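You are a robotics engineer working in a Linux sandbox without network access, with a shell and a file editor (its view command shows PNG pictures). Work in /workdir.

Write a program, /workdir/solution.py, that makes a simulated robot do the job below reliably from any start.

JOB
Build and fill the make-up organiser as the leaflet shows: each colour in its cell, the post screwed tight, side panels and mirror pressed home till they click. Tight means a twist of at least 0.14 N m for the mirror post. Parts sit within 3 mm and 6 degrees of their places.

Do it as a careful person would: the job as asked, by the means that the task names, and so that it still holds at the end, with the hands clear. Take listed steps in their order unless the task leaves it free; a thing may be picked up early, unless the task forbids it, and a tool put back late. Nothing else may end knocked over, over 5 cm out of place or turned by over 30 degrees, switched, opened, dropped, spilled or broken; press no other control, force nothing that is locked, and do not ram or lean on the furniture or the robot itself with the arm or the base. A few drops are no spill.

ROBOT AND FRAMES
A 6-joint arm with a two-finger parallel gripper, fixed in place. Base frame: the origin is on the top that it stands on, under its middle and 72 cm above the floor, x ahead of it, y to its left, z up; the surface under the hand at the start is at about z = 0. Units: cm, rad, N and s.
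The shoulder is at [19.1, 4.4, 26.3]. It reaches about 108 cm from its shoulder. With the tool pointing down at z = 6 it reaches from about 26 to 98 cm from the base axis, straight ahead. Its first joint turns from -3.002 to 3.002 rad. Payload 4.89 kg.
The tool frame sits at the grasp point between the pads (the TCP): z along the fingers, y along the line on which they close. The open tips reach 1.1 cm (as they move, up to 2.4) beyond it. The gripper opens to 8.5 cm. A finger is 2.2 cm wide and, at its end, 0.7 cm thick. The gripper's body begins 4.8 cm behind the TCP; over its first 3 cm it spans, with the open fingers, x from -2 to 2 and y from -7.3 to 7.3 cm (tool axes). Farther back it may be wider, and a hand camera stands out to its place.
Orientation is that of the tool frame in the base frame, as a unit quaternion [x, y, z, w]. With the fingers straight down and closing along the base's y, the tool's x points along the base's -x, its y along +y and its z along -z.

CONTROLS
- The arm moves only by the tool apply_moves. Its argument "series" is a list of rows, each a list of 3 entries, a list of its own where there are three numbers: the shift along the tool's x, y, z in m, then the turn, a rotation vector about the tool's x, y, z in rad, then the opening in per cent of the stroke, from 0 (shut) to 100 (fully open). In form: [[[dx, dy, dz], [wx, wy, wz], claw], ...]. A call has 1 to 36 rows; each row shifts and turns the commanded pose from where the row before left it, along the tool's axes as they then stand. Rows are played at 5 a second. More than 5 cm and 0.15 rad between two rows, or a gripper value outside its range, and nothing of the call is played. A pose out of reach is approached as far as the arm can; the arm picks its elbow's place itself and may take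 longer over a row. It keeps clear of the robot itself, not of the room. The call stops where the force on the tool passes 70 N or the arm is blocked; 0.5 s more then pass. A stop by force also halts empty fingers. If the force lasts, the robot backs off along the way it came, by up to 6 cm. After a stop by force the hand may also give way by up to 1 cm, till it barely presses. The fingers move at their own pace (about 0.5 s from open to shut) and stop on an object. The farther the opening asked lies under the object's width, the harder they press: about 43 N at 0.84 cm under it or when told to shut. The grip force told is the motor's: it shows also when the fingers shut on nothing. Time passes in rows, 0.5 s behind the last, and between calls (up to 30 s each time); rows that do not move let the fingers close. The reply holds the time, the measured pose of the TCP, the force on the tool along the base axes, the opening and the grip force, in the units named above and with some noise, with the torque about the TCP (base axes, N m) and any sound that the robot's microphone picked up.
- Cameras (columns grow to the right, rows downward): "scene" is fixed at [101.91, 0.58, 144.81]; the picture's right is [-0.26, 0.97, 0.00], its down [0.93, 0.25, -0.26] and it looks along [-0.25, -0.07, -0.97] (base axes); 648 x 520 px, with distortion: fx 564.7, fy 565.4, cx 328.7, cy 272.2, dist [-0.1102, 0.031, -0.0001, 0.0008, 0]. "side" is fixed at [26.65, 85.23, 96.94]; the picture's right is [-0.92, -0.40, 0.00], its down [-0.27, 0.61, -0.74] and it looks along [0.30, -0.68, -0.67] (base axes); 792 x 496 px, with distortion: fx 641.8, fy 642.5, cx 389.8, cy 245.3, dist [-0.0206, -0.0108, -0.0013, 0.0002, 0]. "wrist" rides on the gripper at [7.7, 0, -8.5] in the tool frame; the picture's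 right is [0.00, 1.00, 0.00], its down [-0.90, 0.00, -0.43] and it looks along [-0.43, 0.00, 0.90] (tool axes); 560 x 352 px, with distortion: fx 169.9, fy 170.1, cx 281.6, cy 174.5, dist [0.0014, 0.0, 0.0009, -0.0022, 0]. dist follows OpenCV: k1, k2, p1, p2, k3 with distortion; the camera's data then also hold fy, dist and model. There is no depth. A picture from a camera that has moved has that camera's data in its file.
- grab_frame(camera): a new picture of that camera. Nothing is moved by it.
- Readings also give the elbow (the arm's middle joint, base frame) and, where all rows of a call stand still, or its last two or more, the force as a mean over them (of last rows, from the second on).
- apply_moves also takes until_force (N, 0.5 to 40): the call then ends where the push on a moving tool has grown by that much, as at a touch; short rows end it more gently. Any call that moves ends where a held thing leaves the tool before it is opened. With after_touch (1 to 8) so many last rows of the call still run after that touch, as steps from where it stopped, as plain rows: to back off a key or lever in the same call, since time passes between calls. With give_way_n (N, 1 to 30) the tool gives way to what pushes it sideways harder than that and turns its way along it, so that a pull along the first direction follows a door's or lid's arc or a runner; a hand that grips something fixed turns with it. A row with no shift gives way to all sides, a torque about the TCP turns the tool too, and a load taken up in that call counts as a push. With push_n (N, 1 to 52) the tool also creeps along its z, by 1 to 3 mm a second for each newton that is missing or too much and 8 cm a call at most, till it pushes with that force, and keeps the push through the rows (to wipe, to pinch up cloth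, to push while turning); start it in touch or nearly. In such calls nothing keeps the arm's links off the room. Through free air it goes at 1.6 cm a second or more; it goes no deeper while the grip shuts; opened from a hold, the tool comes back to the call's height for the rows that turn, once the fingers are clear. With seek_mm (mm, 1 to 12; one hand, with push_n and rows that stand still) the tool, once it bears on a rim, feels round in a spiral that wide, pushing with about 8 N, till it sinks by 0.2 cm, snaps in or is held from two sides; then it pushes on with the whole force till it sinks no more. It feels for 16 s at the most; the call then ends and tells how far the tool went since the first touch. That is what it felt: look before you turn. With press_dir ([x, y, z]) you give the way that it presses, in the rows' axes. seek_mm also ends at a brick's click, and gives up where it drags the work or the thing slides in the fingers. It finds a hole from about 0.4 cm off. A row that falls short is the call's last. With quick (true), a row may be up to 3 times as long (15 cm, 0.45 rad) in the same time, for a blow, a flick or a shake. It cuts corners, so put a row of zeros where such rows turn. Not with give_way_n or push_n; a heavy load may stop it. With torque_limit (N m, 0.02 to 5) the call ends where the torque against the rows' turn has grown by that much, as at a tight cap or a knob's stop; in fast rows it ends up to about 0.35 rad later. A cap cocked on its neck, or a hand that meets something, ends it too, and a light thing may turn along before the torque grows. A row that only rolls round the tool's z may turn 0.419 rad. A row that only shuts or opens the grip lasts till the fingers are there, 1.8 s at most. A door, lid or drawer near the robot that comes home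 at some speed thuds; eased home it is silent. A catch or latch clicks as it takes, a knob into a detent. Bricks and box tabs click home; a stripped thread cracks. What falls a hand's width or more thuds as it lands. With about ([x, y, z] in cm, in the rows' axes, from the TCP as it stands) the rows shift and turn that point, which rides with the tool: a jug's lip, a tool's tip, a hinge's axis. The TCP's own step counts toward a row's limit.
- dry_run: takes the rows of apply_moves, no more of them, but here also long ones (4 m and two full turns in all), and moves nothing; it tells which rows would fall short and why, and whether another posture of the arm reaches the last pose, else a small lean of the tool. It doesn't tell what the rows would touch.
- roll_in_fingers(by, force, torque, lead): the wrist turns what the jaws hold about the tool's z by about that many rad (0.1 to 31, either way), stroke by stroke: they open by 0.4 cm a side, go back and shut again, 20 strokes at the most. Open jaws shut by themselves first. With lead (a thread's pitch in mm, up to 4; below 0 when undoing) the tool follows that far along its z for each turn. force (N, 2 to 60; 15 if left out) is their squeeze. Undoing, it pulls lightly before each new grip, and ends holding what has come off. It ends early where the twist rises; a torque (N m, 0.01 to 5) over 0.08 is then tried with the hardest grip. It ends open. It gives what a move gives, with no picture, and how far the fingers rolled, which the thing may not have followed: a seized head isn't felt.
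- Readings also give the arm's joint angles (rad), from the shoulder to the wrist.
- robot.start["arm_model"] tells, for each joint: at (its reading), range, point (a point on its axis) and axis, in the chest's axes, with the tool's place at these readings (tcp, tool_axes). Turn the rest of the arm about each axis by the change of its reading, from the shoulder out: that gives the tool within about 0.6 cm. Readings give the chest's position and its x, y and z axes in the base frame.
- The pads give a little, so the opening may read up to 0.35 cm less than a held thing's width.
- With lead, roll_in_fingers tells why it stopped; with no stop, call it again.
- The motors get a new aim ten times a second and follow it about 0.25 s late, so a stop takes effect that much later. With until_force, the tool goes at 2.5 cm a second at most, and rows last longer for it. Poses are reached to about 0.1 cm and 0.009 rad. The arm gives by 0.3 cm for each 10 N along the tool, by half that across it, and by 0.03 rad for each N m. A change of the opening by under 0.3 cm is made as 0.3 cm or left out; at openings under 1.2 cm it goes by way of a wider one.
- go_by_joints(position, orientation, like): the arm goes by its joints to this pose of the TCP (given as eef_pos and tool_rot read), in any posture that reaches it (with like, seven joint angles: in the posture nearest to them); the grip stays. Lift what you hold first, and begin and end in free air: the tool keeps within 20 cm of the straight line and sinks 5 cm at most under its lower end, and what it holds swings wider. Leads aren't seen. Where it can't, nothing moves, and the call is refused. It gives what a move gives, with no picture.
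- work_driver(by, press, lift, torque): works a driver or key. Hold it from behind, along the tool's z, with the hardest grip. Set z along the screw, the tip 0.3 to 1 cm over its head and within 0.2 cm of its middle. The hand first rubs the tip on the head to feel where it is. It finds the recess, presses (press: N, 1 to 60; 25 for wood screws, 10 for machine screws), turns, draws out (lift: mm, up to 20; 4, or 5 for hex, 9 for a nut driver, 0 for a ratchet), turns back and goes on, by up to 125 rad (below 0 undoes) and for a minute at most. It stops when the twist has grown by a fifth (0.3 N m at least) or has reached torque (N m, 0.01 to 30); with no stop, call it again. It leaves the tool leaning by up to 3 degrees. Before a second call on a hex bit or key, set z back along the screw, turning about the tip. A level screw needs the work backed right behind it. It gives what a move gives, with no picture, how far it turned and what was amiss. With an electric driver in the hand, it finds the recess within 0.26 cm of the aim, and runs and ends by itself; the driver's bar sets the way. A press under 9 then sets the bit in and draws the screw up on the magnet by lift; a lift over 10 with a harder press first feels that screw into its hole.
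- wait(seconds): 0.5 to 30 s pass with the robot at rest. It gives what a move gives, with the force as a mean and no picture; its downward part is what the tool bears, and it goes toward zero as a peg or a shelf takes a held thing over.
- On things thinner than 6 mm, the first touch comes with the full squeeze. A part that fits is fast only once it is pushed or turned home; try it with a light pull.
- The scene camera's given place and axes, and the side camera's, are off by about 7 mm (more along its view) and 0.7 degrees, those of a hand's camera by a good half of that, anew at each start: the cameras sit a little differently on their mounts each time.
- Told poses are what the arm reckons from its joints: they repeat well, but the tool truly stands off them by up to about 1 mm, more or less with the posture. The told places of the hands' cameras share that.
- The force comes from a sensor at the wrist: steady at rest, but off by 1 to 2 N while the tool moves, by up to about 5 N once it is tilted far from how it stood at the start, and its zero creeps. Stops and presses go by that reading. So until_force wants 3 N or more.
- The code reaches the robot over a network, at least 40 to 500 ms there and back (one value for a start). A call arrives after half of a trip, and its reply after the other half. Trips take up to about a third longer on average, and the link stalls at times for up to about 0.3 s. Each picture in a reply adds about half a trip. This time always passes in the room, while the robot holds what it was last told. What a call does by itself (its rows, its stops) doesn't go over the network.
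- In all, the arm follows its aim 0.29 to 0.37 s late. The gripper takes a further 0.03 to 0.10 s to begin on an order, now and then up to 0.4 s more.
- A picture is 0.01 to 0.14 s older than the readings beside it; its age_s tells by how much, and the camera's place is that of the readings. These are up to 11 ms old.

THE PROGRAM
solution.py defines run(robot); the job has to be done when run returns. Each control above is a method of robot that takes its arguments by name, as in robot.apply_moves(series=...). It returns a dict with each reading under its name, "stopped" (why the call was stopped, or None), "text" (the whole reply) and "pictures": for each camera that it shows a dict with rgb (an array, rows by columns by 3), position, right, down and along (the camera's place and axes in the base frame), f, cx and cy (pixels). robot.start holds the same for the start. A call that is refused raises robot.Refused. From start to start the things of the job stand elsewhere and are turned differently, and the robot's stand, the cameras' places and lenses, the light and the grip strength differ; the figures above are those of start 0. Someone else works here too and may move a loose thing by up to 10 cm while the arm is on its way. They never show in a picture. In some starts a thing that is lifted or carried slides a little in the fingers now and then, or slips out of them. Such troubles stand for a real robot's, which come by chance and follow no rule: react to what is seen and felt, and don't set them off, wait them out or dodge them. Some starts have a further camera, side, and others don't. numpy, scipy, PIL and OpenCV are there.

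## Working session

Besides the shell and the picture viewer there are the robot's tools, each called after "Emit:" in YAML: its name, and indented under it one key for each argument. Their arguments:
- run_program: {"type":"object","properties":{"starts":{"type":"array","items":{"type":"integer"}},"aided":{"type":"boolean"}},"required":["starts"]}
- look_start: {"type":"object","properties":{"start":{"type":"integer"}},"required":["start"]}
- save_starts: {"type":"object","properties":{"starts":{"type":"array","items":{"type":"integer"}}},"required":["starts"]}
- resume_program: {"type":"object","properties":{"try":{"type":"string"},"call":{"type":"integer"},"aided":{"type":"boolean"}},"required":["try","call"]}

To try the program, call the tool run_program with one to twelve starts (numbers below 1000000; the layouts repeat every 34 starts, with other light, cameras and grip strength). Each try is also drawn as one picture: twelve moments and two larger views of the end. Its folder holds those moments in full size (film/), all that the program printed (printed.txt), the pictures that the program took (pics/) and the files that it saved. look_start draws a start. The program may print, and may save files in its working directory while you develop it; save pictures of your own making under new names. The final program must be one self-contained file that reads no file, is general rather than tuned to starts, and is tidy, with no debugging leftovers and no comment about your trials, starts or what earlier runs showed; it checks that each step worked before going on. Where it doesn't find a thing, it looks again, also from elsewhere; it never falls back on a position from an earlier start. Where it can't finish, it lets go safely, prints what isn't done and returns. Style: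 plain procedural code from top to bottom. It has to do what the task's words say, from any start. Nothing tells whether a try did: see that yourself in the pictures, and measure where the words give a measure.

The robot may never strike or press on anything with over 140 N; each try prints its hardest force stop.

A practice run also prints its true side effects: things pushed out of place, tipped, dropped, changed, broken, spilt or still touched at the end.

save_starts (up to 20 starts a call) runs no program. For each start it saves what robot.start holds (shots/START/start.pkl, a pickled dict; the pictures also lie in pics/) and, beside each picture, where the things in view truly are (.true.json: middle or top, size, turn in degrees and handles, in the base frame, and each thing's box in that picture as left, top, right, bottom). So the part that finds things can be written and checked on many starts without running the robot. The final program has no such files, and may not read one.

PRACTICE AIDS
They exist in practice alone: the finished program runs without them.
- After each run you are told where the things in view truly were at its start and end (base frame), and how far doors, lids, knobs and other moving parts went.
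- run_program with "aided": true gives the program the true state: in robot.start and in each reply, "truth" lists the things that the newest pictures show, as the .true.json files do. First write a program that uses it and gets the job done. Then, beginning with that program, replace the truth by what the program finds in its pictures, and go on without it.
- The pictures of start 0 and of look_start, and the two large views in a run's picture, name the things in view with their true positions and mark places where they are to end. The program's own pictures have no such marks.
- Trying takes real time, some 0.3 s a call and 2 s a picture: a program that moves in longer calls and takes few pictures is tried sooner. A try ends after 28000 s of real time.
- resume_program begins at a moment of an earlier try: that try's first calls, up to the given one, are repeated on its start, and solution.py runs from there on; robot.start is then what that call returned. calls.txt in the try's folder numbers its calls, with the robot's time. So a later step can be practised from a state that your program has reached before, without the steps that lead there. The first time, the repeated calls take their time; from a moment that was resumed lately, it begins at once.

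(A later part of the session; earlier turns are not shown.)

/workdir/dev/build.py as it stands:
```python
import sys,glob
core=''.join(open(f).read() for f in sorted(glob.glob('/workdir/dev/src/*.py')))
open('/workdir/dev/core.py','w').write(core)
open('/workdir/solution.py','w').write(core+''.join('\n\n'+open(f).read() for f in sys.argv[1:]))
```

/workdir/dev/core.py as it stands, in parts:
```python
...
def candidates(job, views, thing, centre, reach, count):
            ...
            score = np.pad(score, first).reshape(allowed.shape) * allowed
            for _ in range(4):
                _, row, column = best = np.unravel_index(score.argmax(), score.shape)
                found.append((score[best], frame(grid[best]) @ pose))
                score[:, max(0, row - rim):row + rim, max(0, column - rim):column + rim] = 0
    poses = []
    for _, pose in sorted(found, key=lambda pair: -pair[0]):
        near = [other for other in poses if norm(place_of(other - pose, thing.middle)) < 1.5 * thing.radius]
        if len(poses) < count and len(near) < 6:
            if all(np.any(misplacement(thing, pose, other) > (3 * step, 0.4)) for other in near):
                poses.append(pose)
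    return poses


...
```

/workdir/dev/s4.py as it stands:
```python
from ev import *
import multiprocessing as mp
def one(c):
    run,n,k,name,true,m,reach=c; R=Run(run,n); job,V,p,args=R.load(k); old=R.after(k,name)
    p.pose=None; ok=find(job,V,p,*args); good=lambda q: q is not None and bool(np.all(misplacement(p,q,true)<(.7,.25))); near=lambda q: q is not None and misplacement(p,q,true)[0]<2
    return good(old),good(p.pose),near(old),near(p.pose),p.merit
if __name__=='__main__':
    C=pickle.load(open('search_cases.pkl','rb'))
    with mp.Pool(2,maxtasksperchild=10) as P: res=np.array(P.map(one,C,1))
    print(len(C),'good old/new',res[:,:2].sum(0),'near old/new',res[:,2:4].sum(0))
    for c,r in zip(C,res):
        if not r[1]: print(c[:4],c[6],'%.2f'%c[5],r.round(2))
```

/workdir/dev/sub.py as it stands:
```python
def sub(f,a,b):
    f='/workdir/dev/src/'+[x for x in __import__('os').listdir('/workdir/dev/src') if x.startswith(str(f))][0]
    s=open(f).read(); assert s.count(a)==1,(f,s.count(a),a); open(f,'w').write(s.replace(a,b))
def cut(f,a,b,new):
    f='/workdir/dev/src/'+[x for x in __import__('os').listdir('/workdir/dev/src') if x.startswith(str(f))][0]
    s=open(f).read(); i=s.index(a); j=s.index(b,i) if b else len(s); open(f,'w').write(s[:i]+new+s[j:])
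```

```bash
cd /workdir/dev; cat src/40_vision.py src/50_plan.py src/55_grips.py
```

```text
# ---------------------------------------------------------------------------------------------
# Pictures, and fitting a thing's edges to them

def new_view(job, camera, picture):
    """A picture with its camera's pose, and the distance at which the robot blocks each pixel."""
    told = frame(picture['position'])
    told[:3, :3] = Rotation.from_matrix(np.transpose([picture[k] for k in ('right', 'down', 'along')])).as_matrix()
    view = Record(camera=camera, told=told, pose=told @ job.mounts[camera], lens=np.array(picture['dist'], float),
                  focal=np.array([picture['f'], picture['fy']]), centre=np.array([picture['cx'], picture['cy']]),
                  soft=cv2.GaussianBlur(picture['rgb'].astype(np.float32), (0, 0), 0.6), edges={})
    view.tints = np.log(view.soft + 8) @ np.array([[1, 0, 1 / 3], [-1, -1, 1 / 3], [0, 1, 1 / 3]], np.float32)
    view.glare = np.clip((cv2.dilate(view.soft.max(2), None) - 225) / 25, 0, 1)
    height, width = view.soft.shape[:2]
    pixels = np.mgrid[1:width + 1:3, 1:height + 1:3].T.astype(float)
    flat = cv2.undistortPoints(((pixels - view.centre) / view.focal).reshape(-1, 1, 2), np.eye(3), view.lens)
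    rays = unit(np.insert(flat[:, 0], 2, 1, axis=1)) @ view.pose[:3, :3].T
    balls = placed(hand_balls(job.width), job.tool)
    balls = balls[:-5] if camera == 'wrist' else np.vstack([balls, arm_balls(job.arm, job.joints[None])[0]])
    blocked = np.full(len(rays), 1e3, np.float32)
    for way, radius in zip(balls[:, :3] - view.pose[:3, 3], balls[:, 3]):
        along = rays @ way
        hits = (along > 0) & (way @ way - along ** 2 < (radius + 0.01 * along) ** 2)
        blocked[hits] = np.minimum(blocked[hits], along[hits] - radius / 2)
    view.blocked = blocked.reshape(pixels.shape[:2]).repeat(3, 0).repeat(3, 1)
    return view


def look(job, camera='wrist'):
    return new_view(job, camera, job.robot.grab_frame(camera=camera)['pictures'][camera])


def project(view, points):
    local = (points - view.pose[:3, 3]) @ view.pose[:3, :3]
    depth = np.maximum(local[..., 2], 0.1)
    x, y = local[..., 0] / depth, local[..., 1] / depth
    k1, k2, p1, p2, k3 = view.lens
    square = np.minimum(x * x + y * y, 6)
    radial = 1 + square * (k1 + square * (k2 + square * k3))
    return np.stack([x * radial + 2 * p1 * x * y + p2 * (square + 2 * x * x),
                     y * radial + 2 * p2 * x * y + p1 * (square + 2 * y * y)], -1) * view.focal + view.centre


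def pixels_per_cm(view, point):
    return view.focal[0] / norm(point - view.pose[:3, 3])


def at_pixels(image, pixels):
    column, row = np.moveaxis(np.clip(pixels + 0.5, 0, np.array(image.shape[1::-1]) - 1).astype(int), -1, 0)
    return image[row, column]


def in_sight(view, points, solids):
    """Which points lie in the picture, hidden neither by the robot nor by a (thing, pose) of solids."""
    eye = view.pose[:3, 3]
    pixels = project(view, points)
    far, rays = norm(points - eye, axis=-1), unit(points - eye)
    seen = ((pixels > 4) & (pixels < np.array(view.soft.shape[1::-1]) - 5)).all(-1)
    seen &= far < at_pixels(view.blocked, pixels)
    for thing, pose in solids:
        near = seen & (norm(np.cross(rays, place_of(pose, thing.middle) - eye), axis=1) < thing.radius)
        if near.any():
            seen[near] = first_hit(thing.shapes, place_of(inv(pose), eye), rays[near] @ pose[:3, :3]) > far[near] - 0.2
    return seen


def seen_edges(view, thing, pose, others):
    """The thing's edge points that the view shows: in its own frame, as pixels, and their normals there."""
    grazed = outlines(thing.shapes, place_of(inv(pose), view.pose[:3, 3]), 0.25)
    points, ways = (np.concatenate(pair) for pair in zip(thing.edges, grazed))
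    pixels = project(view, apply(pose, points))
    along = project(view, apply(pose, points + 0.1 * ways)) - pixels
    seen = in_sight(view, apply(pose, points), [(thing, pose)] + others) & (norm(along, axis=1) > 0.08)
    return points[seen], pixels[seen], unit(along[seen]) @ [[0, 1], [-1, 0]]


def find_steps(view, pixels, normals, reach):
    """How far along each normal the colour changes most, and how clear that step is (0 to 1)."""
    shifts = np.arange(-reach - 1, reach + 1.01, 0.5)
    probes = pixels[:, None] + shifts[:, None] * normals[:, None]
    beside = (normals @ [[0, -1], [1, 0]])[:, None]
    colours = sum(cv2.remap(view.soft, (probes + k * beside).astype(np.float32), None, cv2.INTER_CUBIC,
                            borderMode=cv2.BORDER_REPLICATE) for k in (-1, 0, 1)) / 3
    slopes = norm(colours[:, 2:] - colours[:, :-2], axis=2)
    peaks = (slopes[:, 1:-1] >= slopes[:, :-2]) & (slopes[:, 1:-1] > slopes[:, 2:])
    best = (peaks * slopes[:, 1:-1] * np.exp(-0.85 * (shifts[2:-2] / reach) ** 2)).argmax(1)
    each = np.arange(len(pixels))
    before, top, after = (slopes[each, best + k] for k in (0, 1, 2))
    offsets = shifts[best + 2] + 0.25 * np.clip((before - after) / np.minimum(before - 2 * top + after, -1e-6), -2, 2)
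    contrast = top / (colours[each, best + 2].mean(1) + 30)
    return offsets, np.clip((contrast - 0.04) / 0.12, 0, 1) * peaks[each, best]


def fit(views, thing, pose, slack, reaches, others=(), pivot=None, mount=None):
    """Moves the pose till the thing's edges lie on those in the views.

    slack says how far it may be off along and about the pivot's axes (its own, if none is given),
    reaches how far edges are looked for in each round. A camera's mount, if given, is corrected
    along with it. Returns the pose and the share of the edges in sight that were matched.
    """
    first = pivot = pose if pivot is None else pivot
    offset, share = inv(pivot) @ pose, 0.0
    stiffness = 1 / np.concatenate([slack, [1, 1, 1, 0.05, 0.05, 0.05]]) ** 2
    for reach in reaches:
        found = []
        for view in views:
            points, pixels, normals = seen_edges(view, thing, pose, list(others))
            if len(points):
                world = apply(pose, points)
                scale = pixels_per_cm(view, world.mean(0))
                span = int(np.clip(reach * scale + 0.5, 2, 12))
                offsets, weights = find_steps(view, pixels, normals, span)
                pulls = np.stack([((project(view, world + 0.01 * axis) - pixels) * normals).sum(1) / 0.01
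                                  for axis in (X, Y, Z)], 1)
                own, seen = pulls @ pivot[:3, :3], -pulls @ view.pose[:3, :3] * (mount is not None)
                slopes = np.hstack([own, np.cross(apply(offset, points), own),
                                    seen, np.cross(apply(inv(view.pose), world), seen)])
                found.append((slopes, offsets, weights, 0 * weights + span / 4,
                              0.6 + 0.03 * scale + 0.4 * at_pixels(view.glare, pixels)))
        if not found:
            return pose, 0.0
        slopes, offsets, weights, scatter, leeway = (np.concatenate(column) for column in zip(*found))
        drift = np.concatenate([twist(inv(first) @ pivot), np.zeros(6)])
        step = np.zeros(12)
        for tolerance in np.outer([2, 1.4, 1, 1, 1], scatter):
            trust = weights / (1 + ((offsets - slopes @ step) / tolerance) ** 2) ** 2
            step = np.linalg.solve(slopes.T @ (slopes * trust[:, None]) + np.diag(stiffness),
                                   slopes.T @ (offsets * trust) - stiffness * drift)
        pivot = pivot @ frame(step[:3], step[3:6])
        pose = pivot @ offset
        facing = unit(slopes[:, :3] @ pivot[:3, :3].T)[:, :2]
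        matched = facing.T @ (facing * (weights * (np.abs(offsets - slopes @ step) < leeway))[:, None])
        share = np.sqrt(max(np.linalg.det(matched), 0) / np.linalg.det(facing.T @ facing + 3 * np.eye(2)))
        if mount is not None:
            mount[:] = mount @ frame(step[6:9], step[9:])
            for view in views:
                view.pose = view.told @ mount
    return pose, share


# ---------------------------------------------------------------------------------------------
# Keeping clear

CRUISE = 17                                  # a height at which the empty hand passes over any loose part


def standing(job, but=None):
    """(thing, pose) of everything that has been found and isn't in the hand."""
    return [(thing, thing.pose) for thing in job.things
            if thing.pose is not None and thing is not but and thing is not job.held]


def in_hand(job):
    return [(job.held, job.tool @ job.hold)] if job.held else []


def obstacles(job, but=None):
    return standing(job, but) + job.unseen


def solid_gaps(points, solids, margin=1.0):
    """How far points lie from the nearest solid, as far as that is within the margin."""
    least = np.full(points.shape[:-1], np.inf)
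    low, high = points.reshape(-1, 3).min(0), points.reshape(-1, 3).max(0)
    for thing, pose in solids:
        middle, reach = place_of(pose, thing.middle), np.abs(pose[:3, :3]) @ (thing.half + np.max(margin))
        if np.any((middle - reach > high) | (middle + reach < low)):
            continue
        local = apply(inv(pose), points)
        near = (np.abs(local - thing.middle) - thing.half).max(-1) < margin
        least[near] = np.minimum(least[near], distance(thing.shapes, local[near]))
    return least


def gaps(balls, solids):
    """How near each set of balls comes to the table or to one of the solids, up to 2 cm."""
    centres, radii = balls[..., :3], balls[..., 3]
    return (np.minimum(solid_gaps(centres, solids, radii + 2), centres[..., 2]) - radii).min(-1, initial=2)


def room(job, tools, balls, solids):
    """The gap left by the hand and the arm at each tool pose (below 0 if out of reach), and the joint angles."""
    gap, joints = gaps(placed(balls, tools), solids), np.zeros((len(tools), 6))
    free = gap > 0
    if free.any():
        joints[free], reached = solve_joints(job.arm, tools[free])
        arm_gap = gaps(arm_balls(job.arm, joints[free]), solids) - 0.5
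        gap[free] = np.where(reached, np.minimum(gap[free], arm_gap), -1)
    return gap, joints


def moving_balls(job):
    balls = hand_balls(max(job.width, job.opening))
    if job.held is None:
        return balls
    return np.vstack([balls, np.insert(apply(job.hold, job.held.points[::2]), 3, 0.8, axis=1)])


def hoisted(job, pose, height):
    """The joint angles that bring the pose up to this height, drawn in as far as the reach asks."""
    inward = unit((job.arm.points[0] - pose[:3, 3]) * (1, 1, 0))
    poses = frame(np.outer(np.arange(0, 16, 0.5), inward)) @ raised(pose, max(0, height - pose[2, 3]))
    joints, reached = solve_joints(job.arm, poses)
    return joints[reached.argmax()]


def cells(points):
    return tuple(np.moveaxis(np.clip(2 * points[..., :2] + 250, 0, 499).astype(int), -1, 0))


def low_ways(job, goal):
    """Rows of tool poses to the goal that hug the ground and bend round what is tall.

    The first are those from which the held part, if it slips, falls least far and farthest from the table's edge.
    """
    tops = np.zeros((500, 500))
    for thing, pose in obstacles(job):
        points = apply(pose, thing.points)
        np.maximum.at(tops, cells(points), points[:, 2])
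    tops = cv2.dilate(tops, cv2.getStructuringElement(cv2.MORPH_ELLIPSE, (7, 7)))
    balls, way = moving_balls(job), (goal - job.aim)[:3, 3] * (1, 1, 0)
    ends = solve_joints(job.arm, np.array([job.aim, goal]))[0]
    count = int(max(norm(way) / 2, np.abs(ends[1] - ends[0]).max() / 0.12)) + 3
    straight = posture(job.arm, np.linspace(*ends, count))[0]
    straight[:, :3, 3] = np.linspace(job.aim[:3, 3], goal[:3, 3], count) * (1, 1, 0)
    along, ways = np.linspace(0, np.pi, count), []
    ramps = 2 * np.maximum(np.abs(np.subtract.outer(range(count), range(count))) - 1, 0)
    for bow in range(-10, 11, 2):
        for wave in range(-6, 7, 2):
            path = frame(np.outer(bow * np.sin(along) + wave * np.sin(2 * along), unit(np.cross(Z, way)))) @ straight
            centres = apply(path, balls[:, :3])
            lifts = (tops[cells(centres)] + balls[:, 3] - centres[..., 2]).max(1) + 1.5
            lifts[[0, -1]] = np.maximum(lifts[[0, -1]], (job.aim[2, 3], goal[2, 3]))
            lifts = (lifts - ramps).max(1)
            outward = np.abs(place_of(inv(job.layout) @ path)[:, 1] + 2)
            length = norm(np.diff(path[:, :3, 3], axis=0), axis=1).sum()
            ways.append((np.mean(lifts + 0.5 * np.maximum(outward - 9, 0)) + 0.12 * length, raised(path, lifts)))
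    return [path for _, path in sorted(ways, key=lambda pair: pair[0])]


def travel(job, goal):
    """Goes to the goal by a low way if a part is held; else up, across and down, no higher than it has to."""
    balls, solids = moving_balls(job), obstacles(job)
    for path in low_ways(job, goal)[:10] if job.held else ():
        gap, joints = room(job, path, balls, solids)
        if gap.min() > 0.2 and np.abs(np.diff(joints, axis=0)).max() < 0.5:
            legs = [line(one, other, 2.5) for one, other in zip([job.aim, *path], [*path, goal])]
            follow(job, [*np.concatenate(legs), goal])
            return
    empty_and_far = job.held is None and norm((goal - job.aim)[:2, 3]) > 12
    for height in np.arange(max(min(job.aim[2, 3], goal[2, 3]), CRUISE * empty_and_far), 45, 2):
        ends = np.array([hoisted(job, pose, height) for pose in (job.aim, goal)])
        fine = posture(job.arm, np.linspace(*ends, 20))[0]
        steps = twist(inv(fine[:-1]) @ fine[1:])
        count = int(20 * max(norm(steps[:, :3], axis=1).max() / 4, norm(steps[:, 3:], axis=1).max() / 0.14)) + 1
        joints = np.linspace(*ends, 3 * count + 1)
        path = posture(job.arm, joints)[0]
        if min(gaps(placed(balls, path), solids).min(), gaps(arm_balls(job.arm, joints), solids).min()) > 1.5:
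            break
    rise = line(job.aim, path[0], 3) if height > job.aim[2, 3] else path[:0]
    fall = line(path[-1], goal, 3) if height > goal[2, 3] else line(path[-4], goal, 4.5)
    across = path[3::3] if height > goal[2, 3] else path[3:-1:3]
    follow(job, [*rise, *across, *fall, goal])


def vantage(job, point, far, heading, pitch=0.0):
    """A free pose from which the hand's camera sees the point from this far, turned and pitched about as asked."""
    turns, pitches = (each.ravel() for each in np.meshgrid(np.arange(-6, 6) * np.pi / 6, np.arange(-4, 5) / 4))
    tools = frame(point) @ spin(heading + turns) @ DOWN @ frame(turn=np.outer(pitches, Y))
    tools = tools @ frame((0.14 * far - 7.7, 0, 8.5 - far))
    free = room(job, tools, moving_balls(job), obstacles(job))[0] > 1
    if not free.any():
        if far > 60:
            raise Setback('there is no place to look from')
        return vantage(job, point, far + 5, heading, pitch)
    return tools[free][(0.4 * np.abs(turns) + np.abs(pitches - pitch))[free].argmin()]


def heading_of(pose):
    return np.arctan2(pose[1, 0], pose[0, 0])


# ---------------------------------------------------------------------------------------------
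# The steps of the leaflet, and the ways of holding each part

CLOSING = dict(x=spin(QUARTER) @ DOWN, y=DOWN, z=frame(turn=QUARTER * X) @ DOWN)
UPRIGHT, ON_SIDE, ON_END, IN_SLOT, ON_POST = frame(turn=QUARTER * np.array([0 * X, -X, Y, Y, 0 * X]))
TAKING, LEAVING = 1.3, 0.8                   # how much wider than a part the fingers open to take it and to leave it


def grips(closing, width, points, depth, cost=0.0, pitches=range(24), flips=(0, np.pi), sides=(0,)):
    """Grips that close along an axis of the part and reach so deep past a point, pitched in steps of 15 degrees.

    sides says where across the pads that point may lie.
    """
    hands = [frame(point) @ CLOSING[closing] @ frame(turn=pitch * np.pi / 12 * Y) @ spin(flip)
             @ frame((side, 0, depth - tip_length(width)))
             for point in points for pitch in pitches for flip in flips for side in sides]
    return Record(width=width, opening=min(width + TAKING, STROKE), cost=cost, hands=np.array(hands))


def corner_grips(closing, width, points, depth=0.1, cost=0.3):
    return grips(closing, width, points, depth, cost, sides=(-1, 1))


def round_grips(width, heights, depth, cost=0.0, **more):
    return grips('y', width, np.outer(heights, Z), depth, cost, flips=(0,), **more)


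def end_grips(length):
    return grips('z', length, [length / 2 * Z], 0.3, 0.8, pitches=[0])


def rolled(grip, angles):
    """The grips turned about the part's z."""
    grip.hands = (spin(angles)[:, None] @ grip.hands).reshape(-1, 4, 4)
    return grip


def on_face(xs, zs):
    return [(x, 0, z) for x in xs for z in zs]


def new_part(name, shapes, turns, home, entry, leeway, board, fitting, moving, seats=(), fastening=None,
             stages=(UPRIGHT, ON_END), way=-Z, handover=(0, 0, 0)):
    """A part that enters its place along way, for so many cm, till the fingers leave it at home plus handover.

    Stopping less than leeway short of that, it is surely in. fitting are the grips that will do for this;
    moving are further ones, which only serve to set it down in one of the rests that stages lists.
    """
    rests = [frame(turn=k * np.pi / 6 * X) for k in (range(7) if turns > 1 else range(-5, 7))]
    rests += [] if turns > 2 else [ON_END, inv(ON_END)][:3 - turns]
    for grip in moving:
        grip.opening = min(grip.width + LEAVING, STROKE)
    return new_thing(name, shapes, turns, rests, (-1, 7), home=home, entry=entry, leeway=leeway, board=board,
                     fitting=fitting, moving=moving, seats=seats, fastening=fastening, stages=stages, way=way,
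                     handover=handover, known=False, done=False)


def leaflet_steps(left, right):
    """The parts in the order in which the leaflet has them fitted."""
    parts = [new_part(
        'long divider', LONG_SHAPES, 2, frame(TRAY), 2.2, 1.6, left,
        [grips('y', 0.4, [2.2 * Z], 0.8), grips('y', 0.4, [(3.8, 0, 2.2)], 0.8, 0.3)],
        [corner_grips('z', 3, on_face((0, 3.8, 5.2), [1.5])),
         corner_grips('y', 0.4, on_face((0, 3.8, 5.2), (0.4, 2.6)))],
        [LONG_SEAT], stages=(UPRIGHT, IN_SLOT))]
    parts += [new_part(
        f'{name} short divider', SHORT_SHAPES, 2, frame(TRAY + x * X, QUARTER * Z), 3, 1.6, left,
        [grips('y', 0.4, [(1.9, 0, 2.2)], 0.8), grips('y', 0.4, [(1.9, 0, 2.6)], 0.5, 0.4)],
        [corner_grips('z', 3, on_face((1.2, 2.6, 3.4), [1.5])),
         corner_grips('y', 0.4, on_face((1.2, 3.4), (0.4, 2.6))),
         corner_grips('x', 7.8, on_face([0], (0.6, 2.4)), cost=0.8)],
        SHORT_SEATS, stages=(UPRIGHT, IN_SLOT)) for x, name in ((-1.9, 'left'), (1.9, 'right'))]
    parts += [new_part(
        f'{name} side panel', SIDE_SHAPES, 2, frame(STAND + (x, 0, -0.8), QUARTER * Z), 0.8, 0.45, right,
        [grips('y', 0.6, [4.4 * Z], 1)],
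        [corner_grips('x', 5.8, on_face([0], (0.6, 2.4, 3.6, 4.3)), 0.15),
         corner_grips('y', 0.6, on_face((0, 2.4), (0.5, 2.4, 4.3))),
         corner_grips('z', 5.8, [(0.7, 0, 2.9)], 0.15), corner_grips('z', 4.8, [(2.4, 0, 2.4)], 0.15, 0.6),
         corner_grips('x', 2.4, [5.2 * Z], 0.15, 0.6)],
        SIDE_SEATS, 'click') for x, name in ((-3.2, 'left'), (3.2, 'right'))]
    parts.append(new_part(
        'top panel', TOP_SHAPES, 2, frame(STAND + (ROOF - FLOOR) * Z), 1, 0.6, right,
        [grips('y', 5.8, [0.4 * Z], 0.25), grips('y', 5.8, [(2, 0, 0.4)], 0.25, 0.3),
         corner_grips('y', 5.8, on_face((0, 2.5), [0.4]), 0.2)],
        [corner_grips('y', 5.8, [(3.9, 0, 0.4)], 0.15), corner_grips('z', 0.8, [(3.9, -2.3, 0.4), (3.9, 2.3, 0.4)])]))
    parts.append(new_part(
        'drawer', DRAWER_SHAPES, 1, frame(STAND), 4.1, 0.6, right,
        [grips('x', 5.6, [(0, -1.7, 2.2)], 0.9)],
        [grips('x', 5.6, [(0, 0, 2.2), (0, 1.5, 2.2)], 0.7), grips('y', 5.6, on_face((-1.9, 1.9), [2.2]), 0.6),
         grips('z', 3.68, [(x, y, 1.84) for x in (-2, 2) for y in (-2, 2)], 0.5, 0.5)],
        fastening='slide', stages=(UPRIGHT, ON_SIDE), way=Y, handover=(0, -2.8, 0.14)))
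    parts += [new_part(
        f'{colour} bottle', bottle_shapes(colour), 24, frame(TRAY + (x, y, 0)), 3, 1.6, left,
        [round_grips(1.5, [5.7], 1.1), round_grips(1.5, [6], 0.6, 0.2), round_grips(1.5, [4.9], 0.6, 0.3)],
        [round_grips(3.06, [1.9], 0.7, 0.3), round_grips(3.06, [0.8, 2.6], 0.3, 0.6),
         round_grips(1.5, [5, 6.5], 0.25, 0.6), end_grips(6.9)])
        for y, row in zip((1.9, -1.9), ROWS) for x, colour in zip((-3.8, 0, 3.8), row)]
    parts.append(new_part(
        'brush cup', CUP_SHAPES, 24, frame(RING), 0.6, 0.3, right,
        [round_grips(4.8, [5.8], 1.2), round_grips(4.8, [3.6], 0.9, 0.2)],
        [round_grips(4.8, [1, 3.6, 6.4], 0.4, 0.5), end_grips(7.2)]))
    parts.append(new_part(
        'ring dish', DISH_SHAPES, 24, frame(STAND + (ROOF + 0.8 - FLOOR) * Z), 0.6, 0.3, right,
        [round_grips(4, [1.4], 0.6), round_grips(4, [1.4], 0.3, 0.3)],
        [round_grips(4, [0.5, 1.4], 0.2, 0.5), end_grips(2.6)]))
    parts.append(new_part(
        'mirror post', POST_SHAPES, 24, frame(STUD), 1.15, 0.75, right,
        [round_grips(2.4, [8.6], 0.9, pitches=[0])],
        [round_grips(2.4, [8.6], 0.5), round_grips(1.15, [5.5], 0.4), round_grips(1.15, [2.8, 4.2, 6.3], 0.25, 0.4),
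         round_grips(2.15, [0.7], 0.3, 0.6)],
        [POST_SEAT], 'screw'))
    parts.append(new_part(
        'mirror', MIRROR_SHAPES, 1, frame(STUD + 9.5 * Z), 1.2, 0.75, right,
        [grips('y', 1, [9.2 * Z], 1)],
        [grips('y', 1, on_face((-2.7, 2.7), (3.9, 9.2)) + on_face((-3.8, 3.8), [6.55]), 0.6),
         grips('x', 1.6, [0.45 * Z, 0.75 * Z], 0.45), rolled(grips('x', 1.6, [0.4 * Z], 0.15, 0.5), (-0.26, 0, 0.26))],
        [MIRROR_SEAT], 'click', (UPRIGHT, ON_POST)))
    parts[-1].rests += [frame(turn=roll * Y) for roll in (-1, 1)]       # it can stand on its rim, like a wheel
    return parts


def new_job(robot):
    wood = np.array([0.19, -0.38, 5.1]), 0.1        # any pale wood, till the base has been seen
    job = Record(robot=robot, arm=arm_model(robot.start), held=None, opening=STROKE, clicked=False, unseen=[],
                 dice=np.random.default_rng(0),
                 mounts=dict(wrist=np.eye(4), scene=np.eye(4)), balances=dict(wrist=wood, scene=wood),
                 base=new_thing('base', BASE_SHAPES), leaflet=new_thing('leaflet', LEAFLET_SHAPES),
                 boards=[new_thing('left board', LEFT_BOARD_SHAPES, side=-1),
                         new_thing('right board', RIGHT_BOARD_SHAPES, side=1)])
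    job.parts = leaflet_steps(*job.boards)
    stand = new_thing('stand', ROBOT_STAND_SHAPES, pose=np.eye(4))
    job.things = [stand, job.base, job.leaflet, *job.boards, *job.parts]
    read(job, robot.start)
    job.aim = job.tool
    return job
```

```bash
cd /workdir/dev; cat src/60_survey.py src/70_choose.py src/75_watch.py
```

```text
# ---------------------------------------------------------------------------------------------
# Finding the kit

def find_base(job):
    """Finds the base in the fixed camera's picture, swinging the arm aside if it is in the way."""
    axis = frame(job.arm.points[0])
    start = raised(job.aim, max(0, 36 - job.aim[2, 3]))
    for swing in (0, 0.6, -0.6, 1.2):
        if swing:
            move(job, raised(job.aim, start[2, 3] - job.aim[2, 3]))
            travel(job, axis @ spin(swing * np.sign(-job.arm.at[0])) @ inv(axis) @ start)
        view = look(job, 'scene')
        if find(job, [view], job.base, 30 * X, 75) and job.base.merit > SURE:
            balance(job, [view])
            return view
    raise Setback('the base is nowhere to be seen')


def fit_mount(job, views, centre):
    """Fits the base and the hand camera's mount together, from one guess at the mount after another."""
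    base, mount, fits = job.base, job.mounts['wrist'], []
    for guess in frame(job.dice.normal(size=(16, 3)) * (0.3, 0.3, 0.6)):
        mount[:] = guess
        for view in views:
            view.pose = view.told @ mount
        find(job, views, base, centre, 4)
        pose, share = fit(views, base, raised(base.pose, -base.pose[2, 3]), LEVEL, (1, 0.7, 0.4, 0.3, 0.15, 0.15),
                          mount=mount)
        fits.append((share, pose, mount.copy()))
        if share > 0.8:
            break
    share, base.pose, mount[:] = max(fits, key=lambda trial: trial[0])
    for view in views:
        view.pose = view.told @ mount
    return share > 0.62


def calibrate(job):
    """Finds how both cameras sit on their mounts, from views of the base from all sides while it stays in place."""
    base = job.base
    find_base(job)
    job.layout = job.leaflet.pose = sighted = base.pose
    job.unseen, aside = [(new_thing('unseen', UNSEEN_SHAPES), job.layout)], job.aim
    for _ in range(4):
        before, views = sighted, []
        for turn, pitch in ((0, 0), (1, 0.5), (2, 0), (-1, -0.5)):
            travel(job, vantage(job, place_of(before, (-3, 0, FLOOR)), 19, heading_of(before) + turn * QUARTER, pitch))
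            views.append(look(job))
        travel(job, aside)
        overview, sighted = find_base(job), base.pose
        if np.any(misplacement(base, sighted, before) > (0.4, 0.02)):
            continue
        balance(job, views)
        if fit_mount(job, views, sighted[:3, 3]):
            balance(job, views)
            error = base.pose @ inv(sighted)
            job.layout = job.leaflet.pose = error @ job.layout
            overview.pose = error @ overview.told
            job.mounts['scene'] = inv(overview.told) @ overview.pose
            fit([overview], base, base.pose, np.full(6, 1e-5), (0.7, 0.4, 0.4), mount=job.mounts['scene'])
            return
    raise Setback('the base does not show clearly')


def find_board(job, views, board):
    """Finds a board beside the base, turned the same way as that."""
    beside = place_of(job.layout, 30 * board.side * X)
    if find(job, views, board, beside, 15) and board.pose[:3, 0] @ job.layout[:3, 0] < 0:
        find(job, views, board, beside, 15, [board.pose @ spin(np.pi)])


def spot(job, views, part, centre, reach):
    """Looks for the part. It counts as known if it shows clearly, or shows again where it was."""
    before = part.pose
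    likely = [] if part.board.pose is None else [part.board.pose @ seat for seat in part.seats]
    likely += [job.base.pose @ part.home] + ([] if before is None else [before])
    find(job, views, part, centre, reach, [pose for pose in likely if norm((pose[:3, 3] - centre)[:2]) < reach])
    again = before is not None and np.all(misplacement(part, part.pose, before) < (0.8, 0.15))
    part.known = part.merit > (FOUND if again else SURE)
    return part.known


def survey(job):
    """Finds the boards to either side of the base, and the parts on and around them."""
    views = {-1: [], 1: []}
    for side in (1, -1):
        for x, y in ((23, -13), (37, -4)):
            point = place_of(job.layout, (x * side, y, BOARD))
            travel(job, vantage(job, point, 27, heading_of(job.layout) + QUARTER))
            views[side].append(look(job))
        views[-side].append(look(job, 'scene'))
    job.unseen = []
    for board in job.boards:
        find_board(job, views[board.side], board)
        for part in sorted(job.parts, key=lambda part: not len(part.seats)):
            if part.board is board:
                spot(job, views[board.side], part, place_of(job.layout, 30 * board.side * X), 26)


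# ---------------------------------------------------------------------------------------------
# Choosing a grip

SPARE_PLACES = frame([(x, y, 0) for x in (-9, 0, 9) for y in (-12.5, 13)])      # on the mat, before and behind the base


def lean_costs(tools):
    """What it costs to hold the hand off the vertical, and to close the fingers off the level."""
    lean, slope = np.arccos(np.clip(-tools[..., 2, 2], -1, 1)), np.abs(tools[..., 2, 1])
    return np.where((lean < 1.65) & (slope < 0.87), lean ** 2 + slope + 2 * slope ** 2, np.inf)


def tool_costs(job, tools, checks):
    """What it costs to be in each of the tool poses.

    Each check is a shift, a distance back along the fingers, an opening, and solids to keep clear of there.
    """
    costs = lean_costs(tools)
    for shift, back, opening, solids in checks:
        left = np.isfinite(costs)
        if left.any():
            balls = hand_balls(min(opening, STROKE))
            gap, joints = room(job, frame(shift) @ tools[left] @ frame(-back * Z), balls, solids)
            winding = 0.002 * np.abs(joints[:, 5] - job.joints[5]) + 0.1 * np.maximum(np.abs(joints[:, 5]) - 2.5, 0)
            costs[left] += np.where(gap > 0.08, 0.4 * np.maximum(0.5 - gap, 0) + winding, np.inf)
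    return costs


def takes(job, part, kinds):
    """The ways of taking the part by these kinds of grip, each in the best of the part's like-looking poses."""
    poses, others, everything, ways = part.pose @ part.turns, obstacles(job, part), obstacles(job), []
    for grip in kinds:
        checks = [(0 * Z, back, grip.opening, everything) for back in (0, 1.5, 3.5, 7)]
        checks += [(lift * Z, 0, grip.width, others) for lift in (0, 3)]
        for hand, costs in zip(grip.hands, tool_costs(job, poses @ grip.hands[:, None], checks)):
            if costs.min() < np.inf:
                ways.append(Record(cost=grip.cost + costs.min(), grip=grip, hand=hand, pose=poses[costs.argmin()]))
    return ways


def easiest_put(job, part, hand, width, goals, back):
    """The cost of bringing the part to one of the goals from so far back, and the best of them."""
    others = obstacles(job, part)
    costs = tool_costs(job, goals @ hand, [(back * share, 0, width, others) for share in (0, 0.5, 1)]
                       + [(0 * Z, far, width + LEAVING, others) for far in (0, 1.5, 3.5, 7)])
    return costs.min(), goals[costs.argmin()]


def choose(job, part, ways, goals, back):
    """The easiest of the ways of taking the part that also brings it to one of the goals, if there is any."""
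    bounds = [way.cost + lean_costs(goals @ way.hand).min(initial=np.inf) for way in ways]
    best, least = None, np.inf
    for k in np.argsort(bounds)[:60]:
        if bounds[k] >= least - 0.05:
            break
        way = ways[k]
        putting, goal = easiest_put(job, part, way.hand, way.grip.width, goals, back)
        if way.cost + putting < least:
            best, least = Record(**vars(way), goal=goal, final=False), way.cost + putting
    return best


def spare_poses(job, part, rest):
    """Free poses in which the part can be set down in this rest: on the mat, in a slot of the base or on the post."""
    if rest is IN_SLOT:
        poses = job.base.pose @ frame([STAND + (x, 0, -0.8) for x in (-3.2, 3.2)])[:, None] @ spin([QUARTER, -QUARTER])
    elif rest is ON_POST:
        return raised(job.base.pose @ part.home, 0.7) @ spin(np.arange(24) * np.pi / 12)
    else:
        poses = job.layout @ SPARE_PLACES[:, None] @ spin(np.arange(8) * np.pi / 4)
    rests = rest @ spin([0] if rest is UPRIGHT or len(part.turns) == 1 else [0, np.pi]) @ frame(-part.middle)
    rests = raised(rests, -apply(rests, part.edges[0])[..., 2].min(1))
    poses = (poses[:, :, None] @ rests).reshape(-1, 4, 4)
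    gap = solid_gaps(apply(raised(poses, 0.1), part.points), obstacles(job, part), 2).min(1)
    return poses[gap > (0.03 if rest is IN_SLOT else 1.5)]


def first_step(job, part, stages):
    """How to take the part so as to bring it home, at once or by way of these rests; None if there is no way."""
    start, ways = part.pose, takes(job, part, part.fitting)
    homes = job.base.pose @ frame(part.handover) @ part.home @ part.turns
    choice = choose(job, part, ways, homes, job.base.pose[:3, :3] @ (-part.way * (part.entry + 1)))
    if choice:
        choice.final = True
        return choice
    ways += takes(job, part, part.moving) if stages else []
    for k, rest in enumerate(stages):
        goals = spare_poses(job, part, rest)
        for _ in range(5):
            choice = choose(job, part, ways, goals, 2 * Z)
            if choice is None:
                break
            part.pose = choice.goal
            onward, part.pose = first_step(job, part, stages[:k]), start
            if onward:
                return choice
            goals = goals[[misplacement(part, goal, choice.goal)[1] > 0.1 or job.dice.random() < 0.3 for goal in goals]]
    return None


def plan(job, part):
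    """How to take the part next: towards its home or else, as it lies, to where there is more room."""
    choice = first_step(job, part, part.stages)
    if choice is None:
        goals = spare_poses(job, part, frame(turn=twist(part.pose)[3:]))
        goals = goals[job.dice.random(len(goals)) < 0.3]
        choice = choose(job, part, takes(job, part, part.fitting + part.moving), goals, 2 * Z)
    return choice


# ---------------------------------------------------------------------------------------------
# Keeping track

def at_home(job, part):
    off, angle = misplacement(part, part.pose, job.base.pose @ part.home)
    return off < (0.25 if part.fastening == 'slide' else 0.42) and angle < 0.1


def views_of(job, point, far):
    """Two pictures of the point, from different sides."""
    views, heading = [], heading_of(job.aim) + np.pi
    if job.held is None:
        job.opening = STROKE
    for turn, pitch in ((0, 0.25), (-np.sign(job.joints[5]) * QUARTER, -0.25)):
        travel(job, vantage(job, point, far, heading - turn, pitch))
        views.append(look(job))
    return views


def follow_base(job, views):
    """Finds the base anew, as it lies loose; what has been fitted goes with it. Returns whether it shows."""
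    base, before = job.base, job.base.pose
    fitted = [(part, inv(before) @ part.pose) for part in job.parts if part.done]

    def lay(pose):
        base.pose = pose
        for part, seat in fitted:
            part.pose = pose @ seat

    if max(view.pose[2, 3] for view in views) < 8:        # seen edge-on, it can be checked but not measured
        return matched(views, base, before, standing(job, base) + in_hand(job)) > 0.35
    pose, share = slid(views, base, before, standing(job, base) + in_hand(job), (0.6, 0.3, 0.15, 0.15))
    if share < 0.4:
        for part, _ in fitted:
            part.pose = None
        find(job, views, base, before[:3, 3], 14, [before])
        lay(base.pose)
        pose, share = slid(views, base, base.pose, standing(job, base) + in_hand(job), (0.3, 0.15))
    lay(pose if share > 0.3 else before)
    return share > 0.3


def missing(job, views, part):
    """Whether the views show something else where the part should be."""
    skins = [seen_skin(view, part, part.pose, standing(job, part) + in_hand(job)) for view in views]
    return sum(len(points) for points, _ in skins) > 40 and agreement(job, views, skins, part.pose) < 0.2


def review(job, views, parts):
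    """Follows up those of the parts that the views show not to be where they were."""
    for part in parts:
        if part.pose is not None and missing(job, views, part):
            before = part.pose
            if not spot(job, views, part, before[:3, 3], 12) or part.merit < SURE:
                part.pose = before
            part.done = part.done and at_home(job, part)


def look_around(job, views, part, centre):
    """Brings the base, the boards and the other loose parts near the centre up to date."""
    if solid_gaps(centre[None], [(job.base, job.base.pose)], 10)[0] < 10:
        follow_base(job, views)
    for board in job.boards:
        if board.pose is not None and solid_gaps(centre[None], [(board, board.pose)], 6)[0] < 6:
            pose, share = slid(views, board, board.pose, standing(job, board), (0.3, 0.15))
            board.pose = pose if share > 0.5 else board.pose
    review(job, views, [other for other in job.parts if other is not part and not other.done
                        and other.pose is not None and norm(other.pose[:3, 3] - centre) < 16])


def locate(job, part):
    """Looks for the part where it was, then ever farther about, and lastly all over the table from close by."""
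    spots = [(x, y, 30, 24) for x in (30, 0, -30) for y in (-12, 6)]
    spots += [(x, y, 20, 10) for x in range(42, -43, -14) for y in (-16, -2, 12)]
    places = [(place_of(job.layout, (x * part.board.side, y, 0)), far, reach) for x, y, far, reach in spots]
    if part.pose is not None:
        last = place_of(part.pose, part.middle) * (1, 1, 0) + 2 * Z
        places = [(last, 17, 8), (last, 27, 20)] + places
    for point, far, reach in places:
        views = views_of(job, point, far)
        look_around(job, views, part, point)
        if part.board.pose is None:
            find_board(job, views, part.board)
        spot(job, views, part, point, reach)
        if part.merit > FOUND and (far > 17 or not part.known):
            point = place_of(part.pose, part.middle)
            spot(job, views_of(job, point, 17), part, point, 6)
        if part.known:
            break
    return part.known


def lookouts(job, tool):
    """Two free poses to look from with open fingers: straight behind the tool pose, and beside that."""
    for back in range(6, 20, 2):
        tools = tool @ frame([(0, 0, -back), (0, 6, -back), (0, -6, -back)])
        gap = room(job, tools, hand_balls(STROKE), obstacles(job))[0]
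        if gap[0] > 0.5 and gap[1:].max() > 0.5:
            return tools[0], tools[1 + gap[1:].argmax()]
    raise Setback('there is no place to look from')
```

```bash
cd /workdir/dev; cat src/80_handle.py
```

```text
# ---------------------------------------------------------------------------------------------
# Taking, fitting and leaving a part

NUDGES = 0.13 * np.array([(0, 0), (1, 0), (0, 1), (0, -1), (-1, 0), (1, 1), (1, -1), (2, 0), (-1, 1), (-1, -1),
                          (-2, 0)])          # shifts along the pads, and across them
BEYOND = 0.15                                # how far past its place a part is aimed, so that it surely gets there
SQUEEZE = 1.2                                # shut no farther on a wide part, or fingers that miss it reach the ground
TIGHT = 0.2                                  # the twist for the post, in N m


def take(job, part, choice):
    """Looks at the part from behind the chosen grip and takes it, unless it turns out to lie otherwise."""
    behind, beside = lookouts(job, choice.pose @ choice.hand)
    job.opening, part.pose = STROKE, choice.pose
    travel(job, beside)
    views = [look(job)]
    move(job, behind)
    views.append(look(job))
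    centre = place_of(part.pose, part.middle)
    look_around(job, views, part, centre)
    if not spot(job, views, part, centre, 6) or missing(job, views[1:], part):
        raise Setback('it does not show where it was')
    if np.any(misplacement(part, part.pose, choice.pose) > (1.5, 0.3)):
        return None
    choice = plan(job, part)
    if choice is None:
        return None
    goal = choice.pose @ choice.hand
    job.grip, job.opening = choice.grip, choice.grip.opening
    if norm(twist(inv(behind) @ goal)[3:]) > 0.35:
        travel(job, goal @ frame(-7 * Z))
    move(job, goal @ frame(-5 * Z), 1.5)
    if feel(job, goal, 6) > 0.3:
        job.grip.cost += 0.3
        move(job, job.aim @ frame(-6 * Z), 1)
        raise Setback('the fingers met something on their way')
    miss = twist(inv(job.tool) @ goal)
    set_fingers(job, (job.grip.width - SQUEEZE) * (job.grip.width > 2.7))
    if abs(job.width - job.grip.width) > min(0.45, 0.6 * job.grip.width):
        job.grip.cost += 0.3
        withdraw(job, max(job.width, job.grip.width) + TAKING, 6)
        raise Setback('the fingers did not close on it as they should')
    job.held, job.hold = part, frame(miss[:3] * (1, 0, 1), miss[3:] * Y) @ inv(choice.hand)
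    job.taken_at, job.clicked = choice.pose, False
    return choice


def withdraw(job, opening, far):
    """Opens the fingers and draws them back."""
    if job.held:
        follow(job, [job.tool])
        job.held.pose, job.held = job.tool @ job.hold, None
    set_fingers(job, opening)
    if far:
        move(job, job.aim @ frame(-far * Z), 1.2)


def set_down(job, goal):
    """Lowers the held part to the goal till it stands, shifting it a little if it meets a rim, and leaves it there."""
    tool, closing = goal @ inv(job.hold), (goal @ inv(job.hold))[:3, 1]
    travel(job, raised(tool, 2.5))
    for nudge in NUDGES[:5] @ [np.cross(closing, Z), closing]:
        move(job, frame(nudge + 1.8 * Z) @ tool, 1)
        if feel(job, frame(nudge - 0.8 * Z) @ tool, 4, 0.2) < 1.2:
            break
    withdraw(job, job.grip.width + LEAVING, 7)


def put_aside(job):
    """Sets the held part down at a spare place, or else where it was taken."""
    part = job.held
    goals = spare_poses(job, part, UPRIGHT)
    cost, goal = easiest_put(job, part, inv(job.hold), job.grip.width, goals, 2 * Z) if len(goals) else (np.inf, None)
    set_down(job, goal if cost < np.inf else job.taken_at)


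def fingertips_at(pose, turns, pitches):
    """Tool poses that bring the shut fingertips down to this pose, turned and pitched by these angles."""
    tools = pose @ spin(turns)[:, None] @ DOWN @ frame(turn=np.outer(pitches, Y)) @ frame(-tip_length(0) * Z)
    return tools.reshape(-1, 4, 4)


def drag(job, part):
    """Presses the shut fingertips on a part that they cannot get round, and draws it to where they can."""
    points, others, start = apply(part.pose, part.points), obstacles(job, part), part.pose
    top = points[(points[:, 2] - 0.5 * norm((points - points.mean(0))[:, :2], axis=1)).argmax()]
    tools, drags = fingertips_at(frame(top + 0.3 * Z), np.arange(8) * np.pi / 4, (0, 0.4, 0.7)), []
    for shift in np.concatenate([far * circle(1, 0.5) for far in (3, 6, 9)]):
        swept = points + np.linspace(0.3 * Z, shift + 0.3 * Z, 12)[:, None]
        if abs(place_of(inv(job.layout), top + shift)[1]) < 15 and solid_gaps(swept, others).min() > 0:
            costs = tool_costs(job, tools, [(way, 0, 0, others) for way in (0 * Z, shift / 2, shift, 4 * Z)])
            part.pose = levelled(part, frame(shift) @ start, others)
            ease = min([way.cost for way in takes(job, part, part.fitting + part.moving)] + [3])
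            drags.append((costs.min() + ease + job.dice.random() / 2, shift, tools[costs.argmin()]))
    part.pose, part.known = start, False
    cost, shift, tool = min(drags, key=lambda trial: trial[0], default=(np.inf, None, None))
    if cost == np.inf:
        raise Setback('there is no way to take it')
    job.opening = 0
    travel(job, raised(tool, 3))
    feel(job, raised(tool, -1.5), 6, 0.2)
    feel(job, frame(shift) @ job.aim, 15, 0.5)
    move(job, raised(job.aim, 4), 1)


def press_home(job):
    """Presses the held part down, harder step by step, till it clicks. Returns whether it is fast."""
    start = job.aim
    for depth in np.arange(0.25, 2.5, 0.25):
        if job.clicked or (force(job) - job.unloaded)[2] > 48:
            break
        follow(job, [raised(start, -depth)] * 2)
    if not job.clicked:
        follow(job, [raised(start, 0.6)] * 3)
        job.clicked = job.clicked or (force(job) - job.unloaded)[2] < -3.5
    follow(job, [start])
    return job.clicked


def insert(job, part, goal):
    """Feels the held part into its place. If it meets the rim, it is shifted a little, first as the rim pushes it."""
    seat, hover = inv(job.base.pose) @ goal, -part.way * (part.entry + 2.2)
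    closing = (seat @ inv(job.hold))[:3, 1]
    sideways = np.array([np.cross(closing, part.way), closing])

    def tool_at(shift):
        return job.base.pose @ frame(shift) @ seat @ inv(job.hold)

    travel(job, tool_at(hover + 0.5 * Z))
    for tries, nudge in enumerate(NUDGES, 1):
        move(job, tool_at(hover), 1)
        if not follow_base(job, [look(job)]) and not follow_base(job, views_of(job, job.base.pose[:3, 3], 30)):
            raise Setback('the base does not show clearly')
        if norm((tool_at(hover) - job.aim)[:3, 3]) > 1:
            travel(job, tool_at(hover))
        move(job, tool_at(nudge @ sideways + hover), 1)
        short = feel(job, tool_at(nudge @ sideways + BEYOND * part.way), 8 if part.way[2] else 3.5, 0.25) - BEYOND
        if tries == 1:
            sideways[sideways @ job.base.pose[:3, :3].T @ (force(job) - job.unloaded) < 0] *= -1
        in_place, has_slid = short < part.leeway, short > part.entry + 0.4
        if part.fastening == 'click' and (job.clicked or in_place or has_slid or tries == len(NUDGES)):
            in_place = press_home(job)
        if in_place:
            return short
        move(job, frame(job.base.pose[:3, :3] @ (hover + (short - has_slid) * part.way)) @ job.aim, 0.5)
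        if has_slid or short < 0:
            break
    raise Setback('it does not go in')


def screw_tight(job, part):
    """Screws the held post down till it is tight."""
    part.pose, job.held = job.base.pose @ part.home, None
    for _ in range(4):
        read(job, job.robot.roll_in_fingers(by=16, force=20, torque=TIGHT, lead=1))
        job.aim, job.opening = job.tool, job.width
        if 'rose to the torque' in str(job.reply['stopped']):
            return
    withdraw(job, job.grip.width + LEAVING, 7)
    raise Setback('it does not get tight')


def push_shut(job, drawer):
    """Pushes the drawer home by its knob, with the edges of the shut fingers. Returns how far out it stays."""
    pushes = fingertips_at(job.base.pose @ drawer.home @ frame((0, -5.7, 1.4)), (QUARTER, -QUARTER), (0, 0.2, -0.2))
    out = -job.base.pose[:3, 1]
    far = np.clip((drawer.pose - job.base.pose @ drawer.home)[:3, 3] @ out, 0, 4) + 0.8
    costs = tool_costs(job, pushes, [(out * shift, 0, 0, obstacles(job, drawer)) for shift in (0, far)])
    if costs.min() == np.inf:
        raise Setback('there is no room to push it shut')
    job.opening, push = 0, pushes[costs.argmin()]
    travel(job, frame(out * far + 3 * Z) @ push)
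    if feel(job, frame(out * far) @ push, 5) > 0.5:
        raise Setback('the fingers met something on their way')
    short = feel(job, frame(-BEYOND * out) @ push, 4, 0.2) - BEYOND
    drawer.pose = frame(short * out) @ job.base.pose @ drawer.home
    move(job, frame(out + Z) @ job.aim, 0.5)
    return short


def check(job, part, felt_home):
    """Looks whether the part that the fingers have just left is at home."""
    behind, beside = lookouts(job, job.aim)
    move(job, behind, 1.5)
    set_fingers(job, STROKE)
    views = [look(job)]
    move(job, beside)
    views.append(look(job))
    follow_base(job, views)
    others = standing(job, part)
    part.pose = slid(views, part, job.base.pose @ part.home, others, (0.2, 0.15))[0]
    shows = felt_home and at_home(job, part) and merit(job, views, part, part.pose, others) > FOUND
    part.done = (shows or spot(job, views, part, part.pose[:3, 3], 6)) and at_home(job, part)
    if not part.done:
        raise Setback('it does not sit in its place')


# ---------------------------------------------------------------------------------------------
# The job

def entered(job, part):
    """Whether the part stands in its place, if not yet pressed or screwed down."""
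    homes = raised(job.base.pose @ part.home, np.arange(0, part.leeway, 0.1))
    return any(np.all(misplacement(part, part.pose, home) < (0.3, 0.11)) for home in homes)


def advance(job, part):
    """Brings the part one step on: to a better rest, or home."""
    off, angle = misplacement(part, part.pose, job.base.pose @ part.home)
    if part.fastening in (None, 'slide') and at_home(job, part):
        part.done = True
        return
    if part.fastening == 'slide' and off < 3.5 and angle < 0.12:
        return check(job, part, push_shut(job, part) < 0.15)
    choice = plan(job, part)
    if choice is None:
        return drag(job, part)
    choice = take(job, part, choice)
    if choice is None:
        return
    if part.fastening in ('click', 'screw') and choice.final and entered(job, part):
        short = feel(job, raised(job.aim, -0.6), 8, 0.2)
        if part.fastening == 'click' and not press_home(job):
            raise Setback('it does not click')
    else:
        move(job, raised(job.aim, 2.5), 0.6)
        if not choice.final:
            return set_down(job, choice.goal)
        short = insert(job, part, choice.goal)
    if part.fastening == 'screw':
        screw_tight(job, part)
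    if part.fastening in ('click', 'screw'):
        withdraw(job, job.grip.width + LEAVING, 0)
        part.pose, part.done = job.base.pose @ part.home, True
        return move(job, job.aim @ frame(-6 * Z), 1.2)
    withdraw(job, job.grip.width + LEAVING, 5 * (part.fastening == 'slide'))
    check(job, part, push_shut(job, part) < 0.15 if part.fastening == 'slide' else short < 0.3)


def clear_hand(job):
    """Sets down what the fingers hold, and lifts them out of the way."""
    if job.held:
        put_aside(job)
    if job.aim[2, 3] < CRUISE:
        move(job, posture(job.arm, hoisted(job, job.aim, CRUISE)[None])[0][0], 2)


def install(job, part):
    """Gets the part home, starting afresh after each setback."""
    upset = False
    for _ in range(10):
        try:
            if upset:
                clear_hand(job)
            if not part.known and not any(locate(job, part) for _ in range(3)):
                print(f'{part.name}: it is nowhere to be seen')
                break
            advance(job, part)
            upset = False
        except Setback as trouble:
            print(f'{part.name}: {trouble}')
            upset, part.known = True, False
        if part.done:
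            return
    raise Setback(f'the {part.name} does not get into its place')


def let_go(job):
    """Ends with the hand empty and clear, as gently as can be."""
    try:
        clear_hand(job)
    except Setback:
        if job.held:
            feel(job, raised(job.aim, -job.aim[2, 3]), 4)
            withdraw(job, job.grip.width + LEAVING, 7)


def build(job):
    calibrate(job)
    survey(job)
    for part in job.parts:
        if not part.known:
            locate(job, part)
    for _ in range(3):
        for part in job.parts:
            if not part.done:
                install(job, part)
        views = views_of(job, place_of(job.base.pose, FLOOR * Z), 27)
        follow_base(job, views)
        review(job, views, [part for part in job.parts if part.fastening in (None, 'slide')])
        if all(part.done for part in job.parts):
            return


def run(robot):
    job = new_job(robot)
    for step in (build, let_go):
        try:
            step(job)
        except (Setback, robot.Refused) as trouble:
            print(f'Cannot go on: {trouble}')
    undone = [part.name for part in job.parts if not part.done]
    print('Not done: ' + ', '.join(undone) if undone else 'The organiser is built and filled.')
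```

```bash
cd /workdir/dev; cp -r src src_v19; python - <<'E'
from sub import *
sub(45,"""        if len(poses) < count and len(near) < 6:
""","""        tilted_alike = sum(other[2, :3] @ pose[2, :3] > 0.99 for other in near)
        if len(poses) < count and len(near) < 9 and tilted_alike < (2 if len(thing.rests) > 1 else 6):
""")
E
python build.py; (time OMP_NUM_THREADS=1 timeout 560 python s4.py > s4.out 2>&1); head -50 s4.out
```

```text
real	9m20.022s
user	16m37.610s
sys	0m5.780s
```

```bash
cd /workdir/dev; pgrep -af s4.py; nohup env OMP_NUM_THREADS=1 python s4.py > s4.out 2>&1 &
sleep 570; cat /workdir/dev/s4.out
```

```text
(no output)
```

```bash
cd /workdir/dev; for i in $(seq 50); do pgrep -f "python s4.py" >/dev/null || break; [ -s s4.out ] && break; sleep 10; done; cat s4.out
```

```text
(no output)
```

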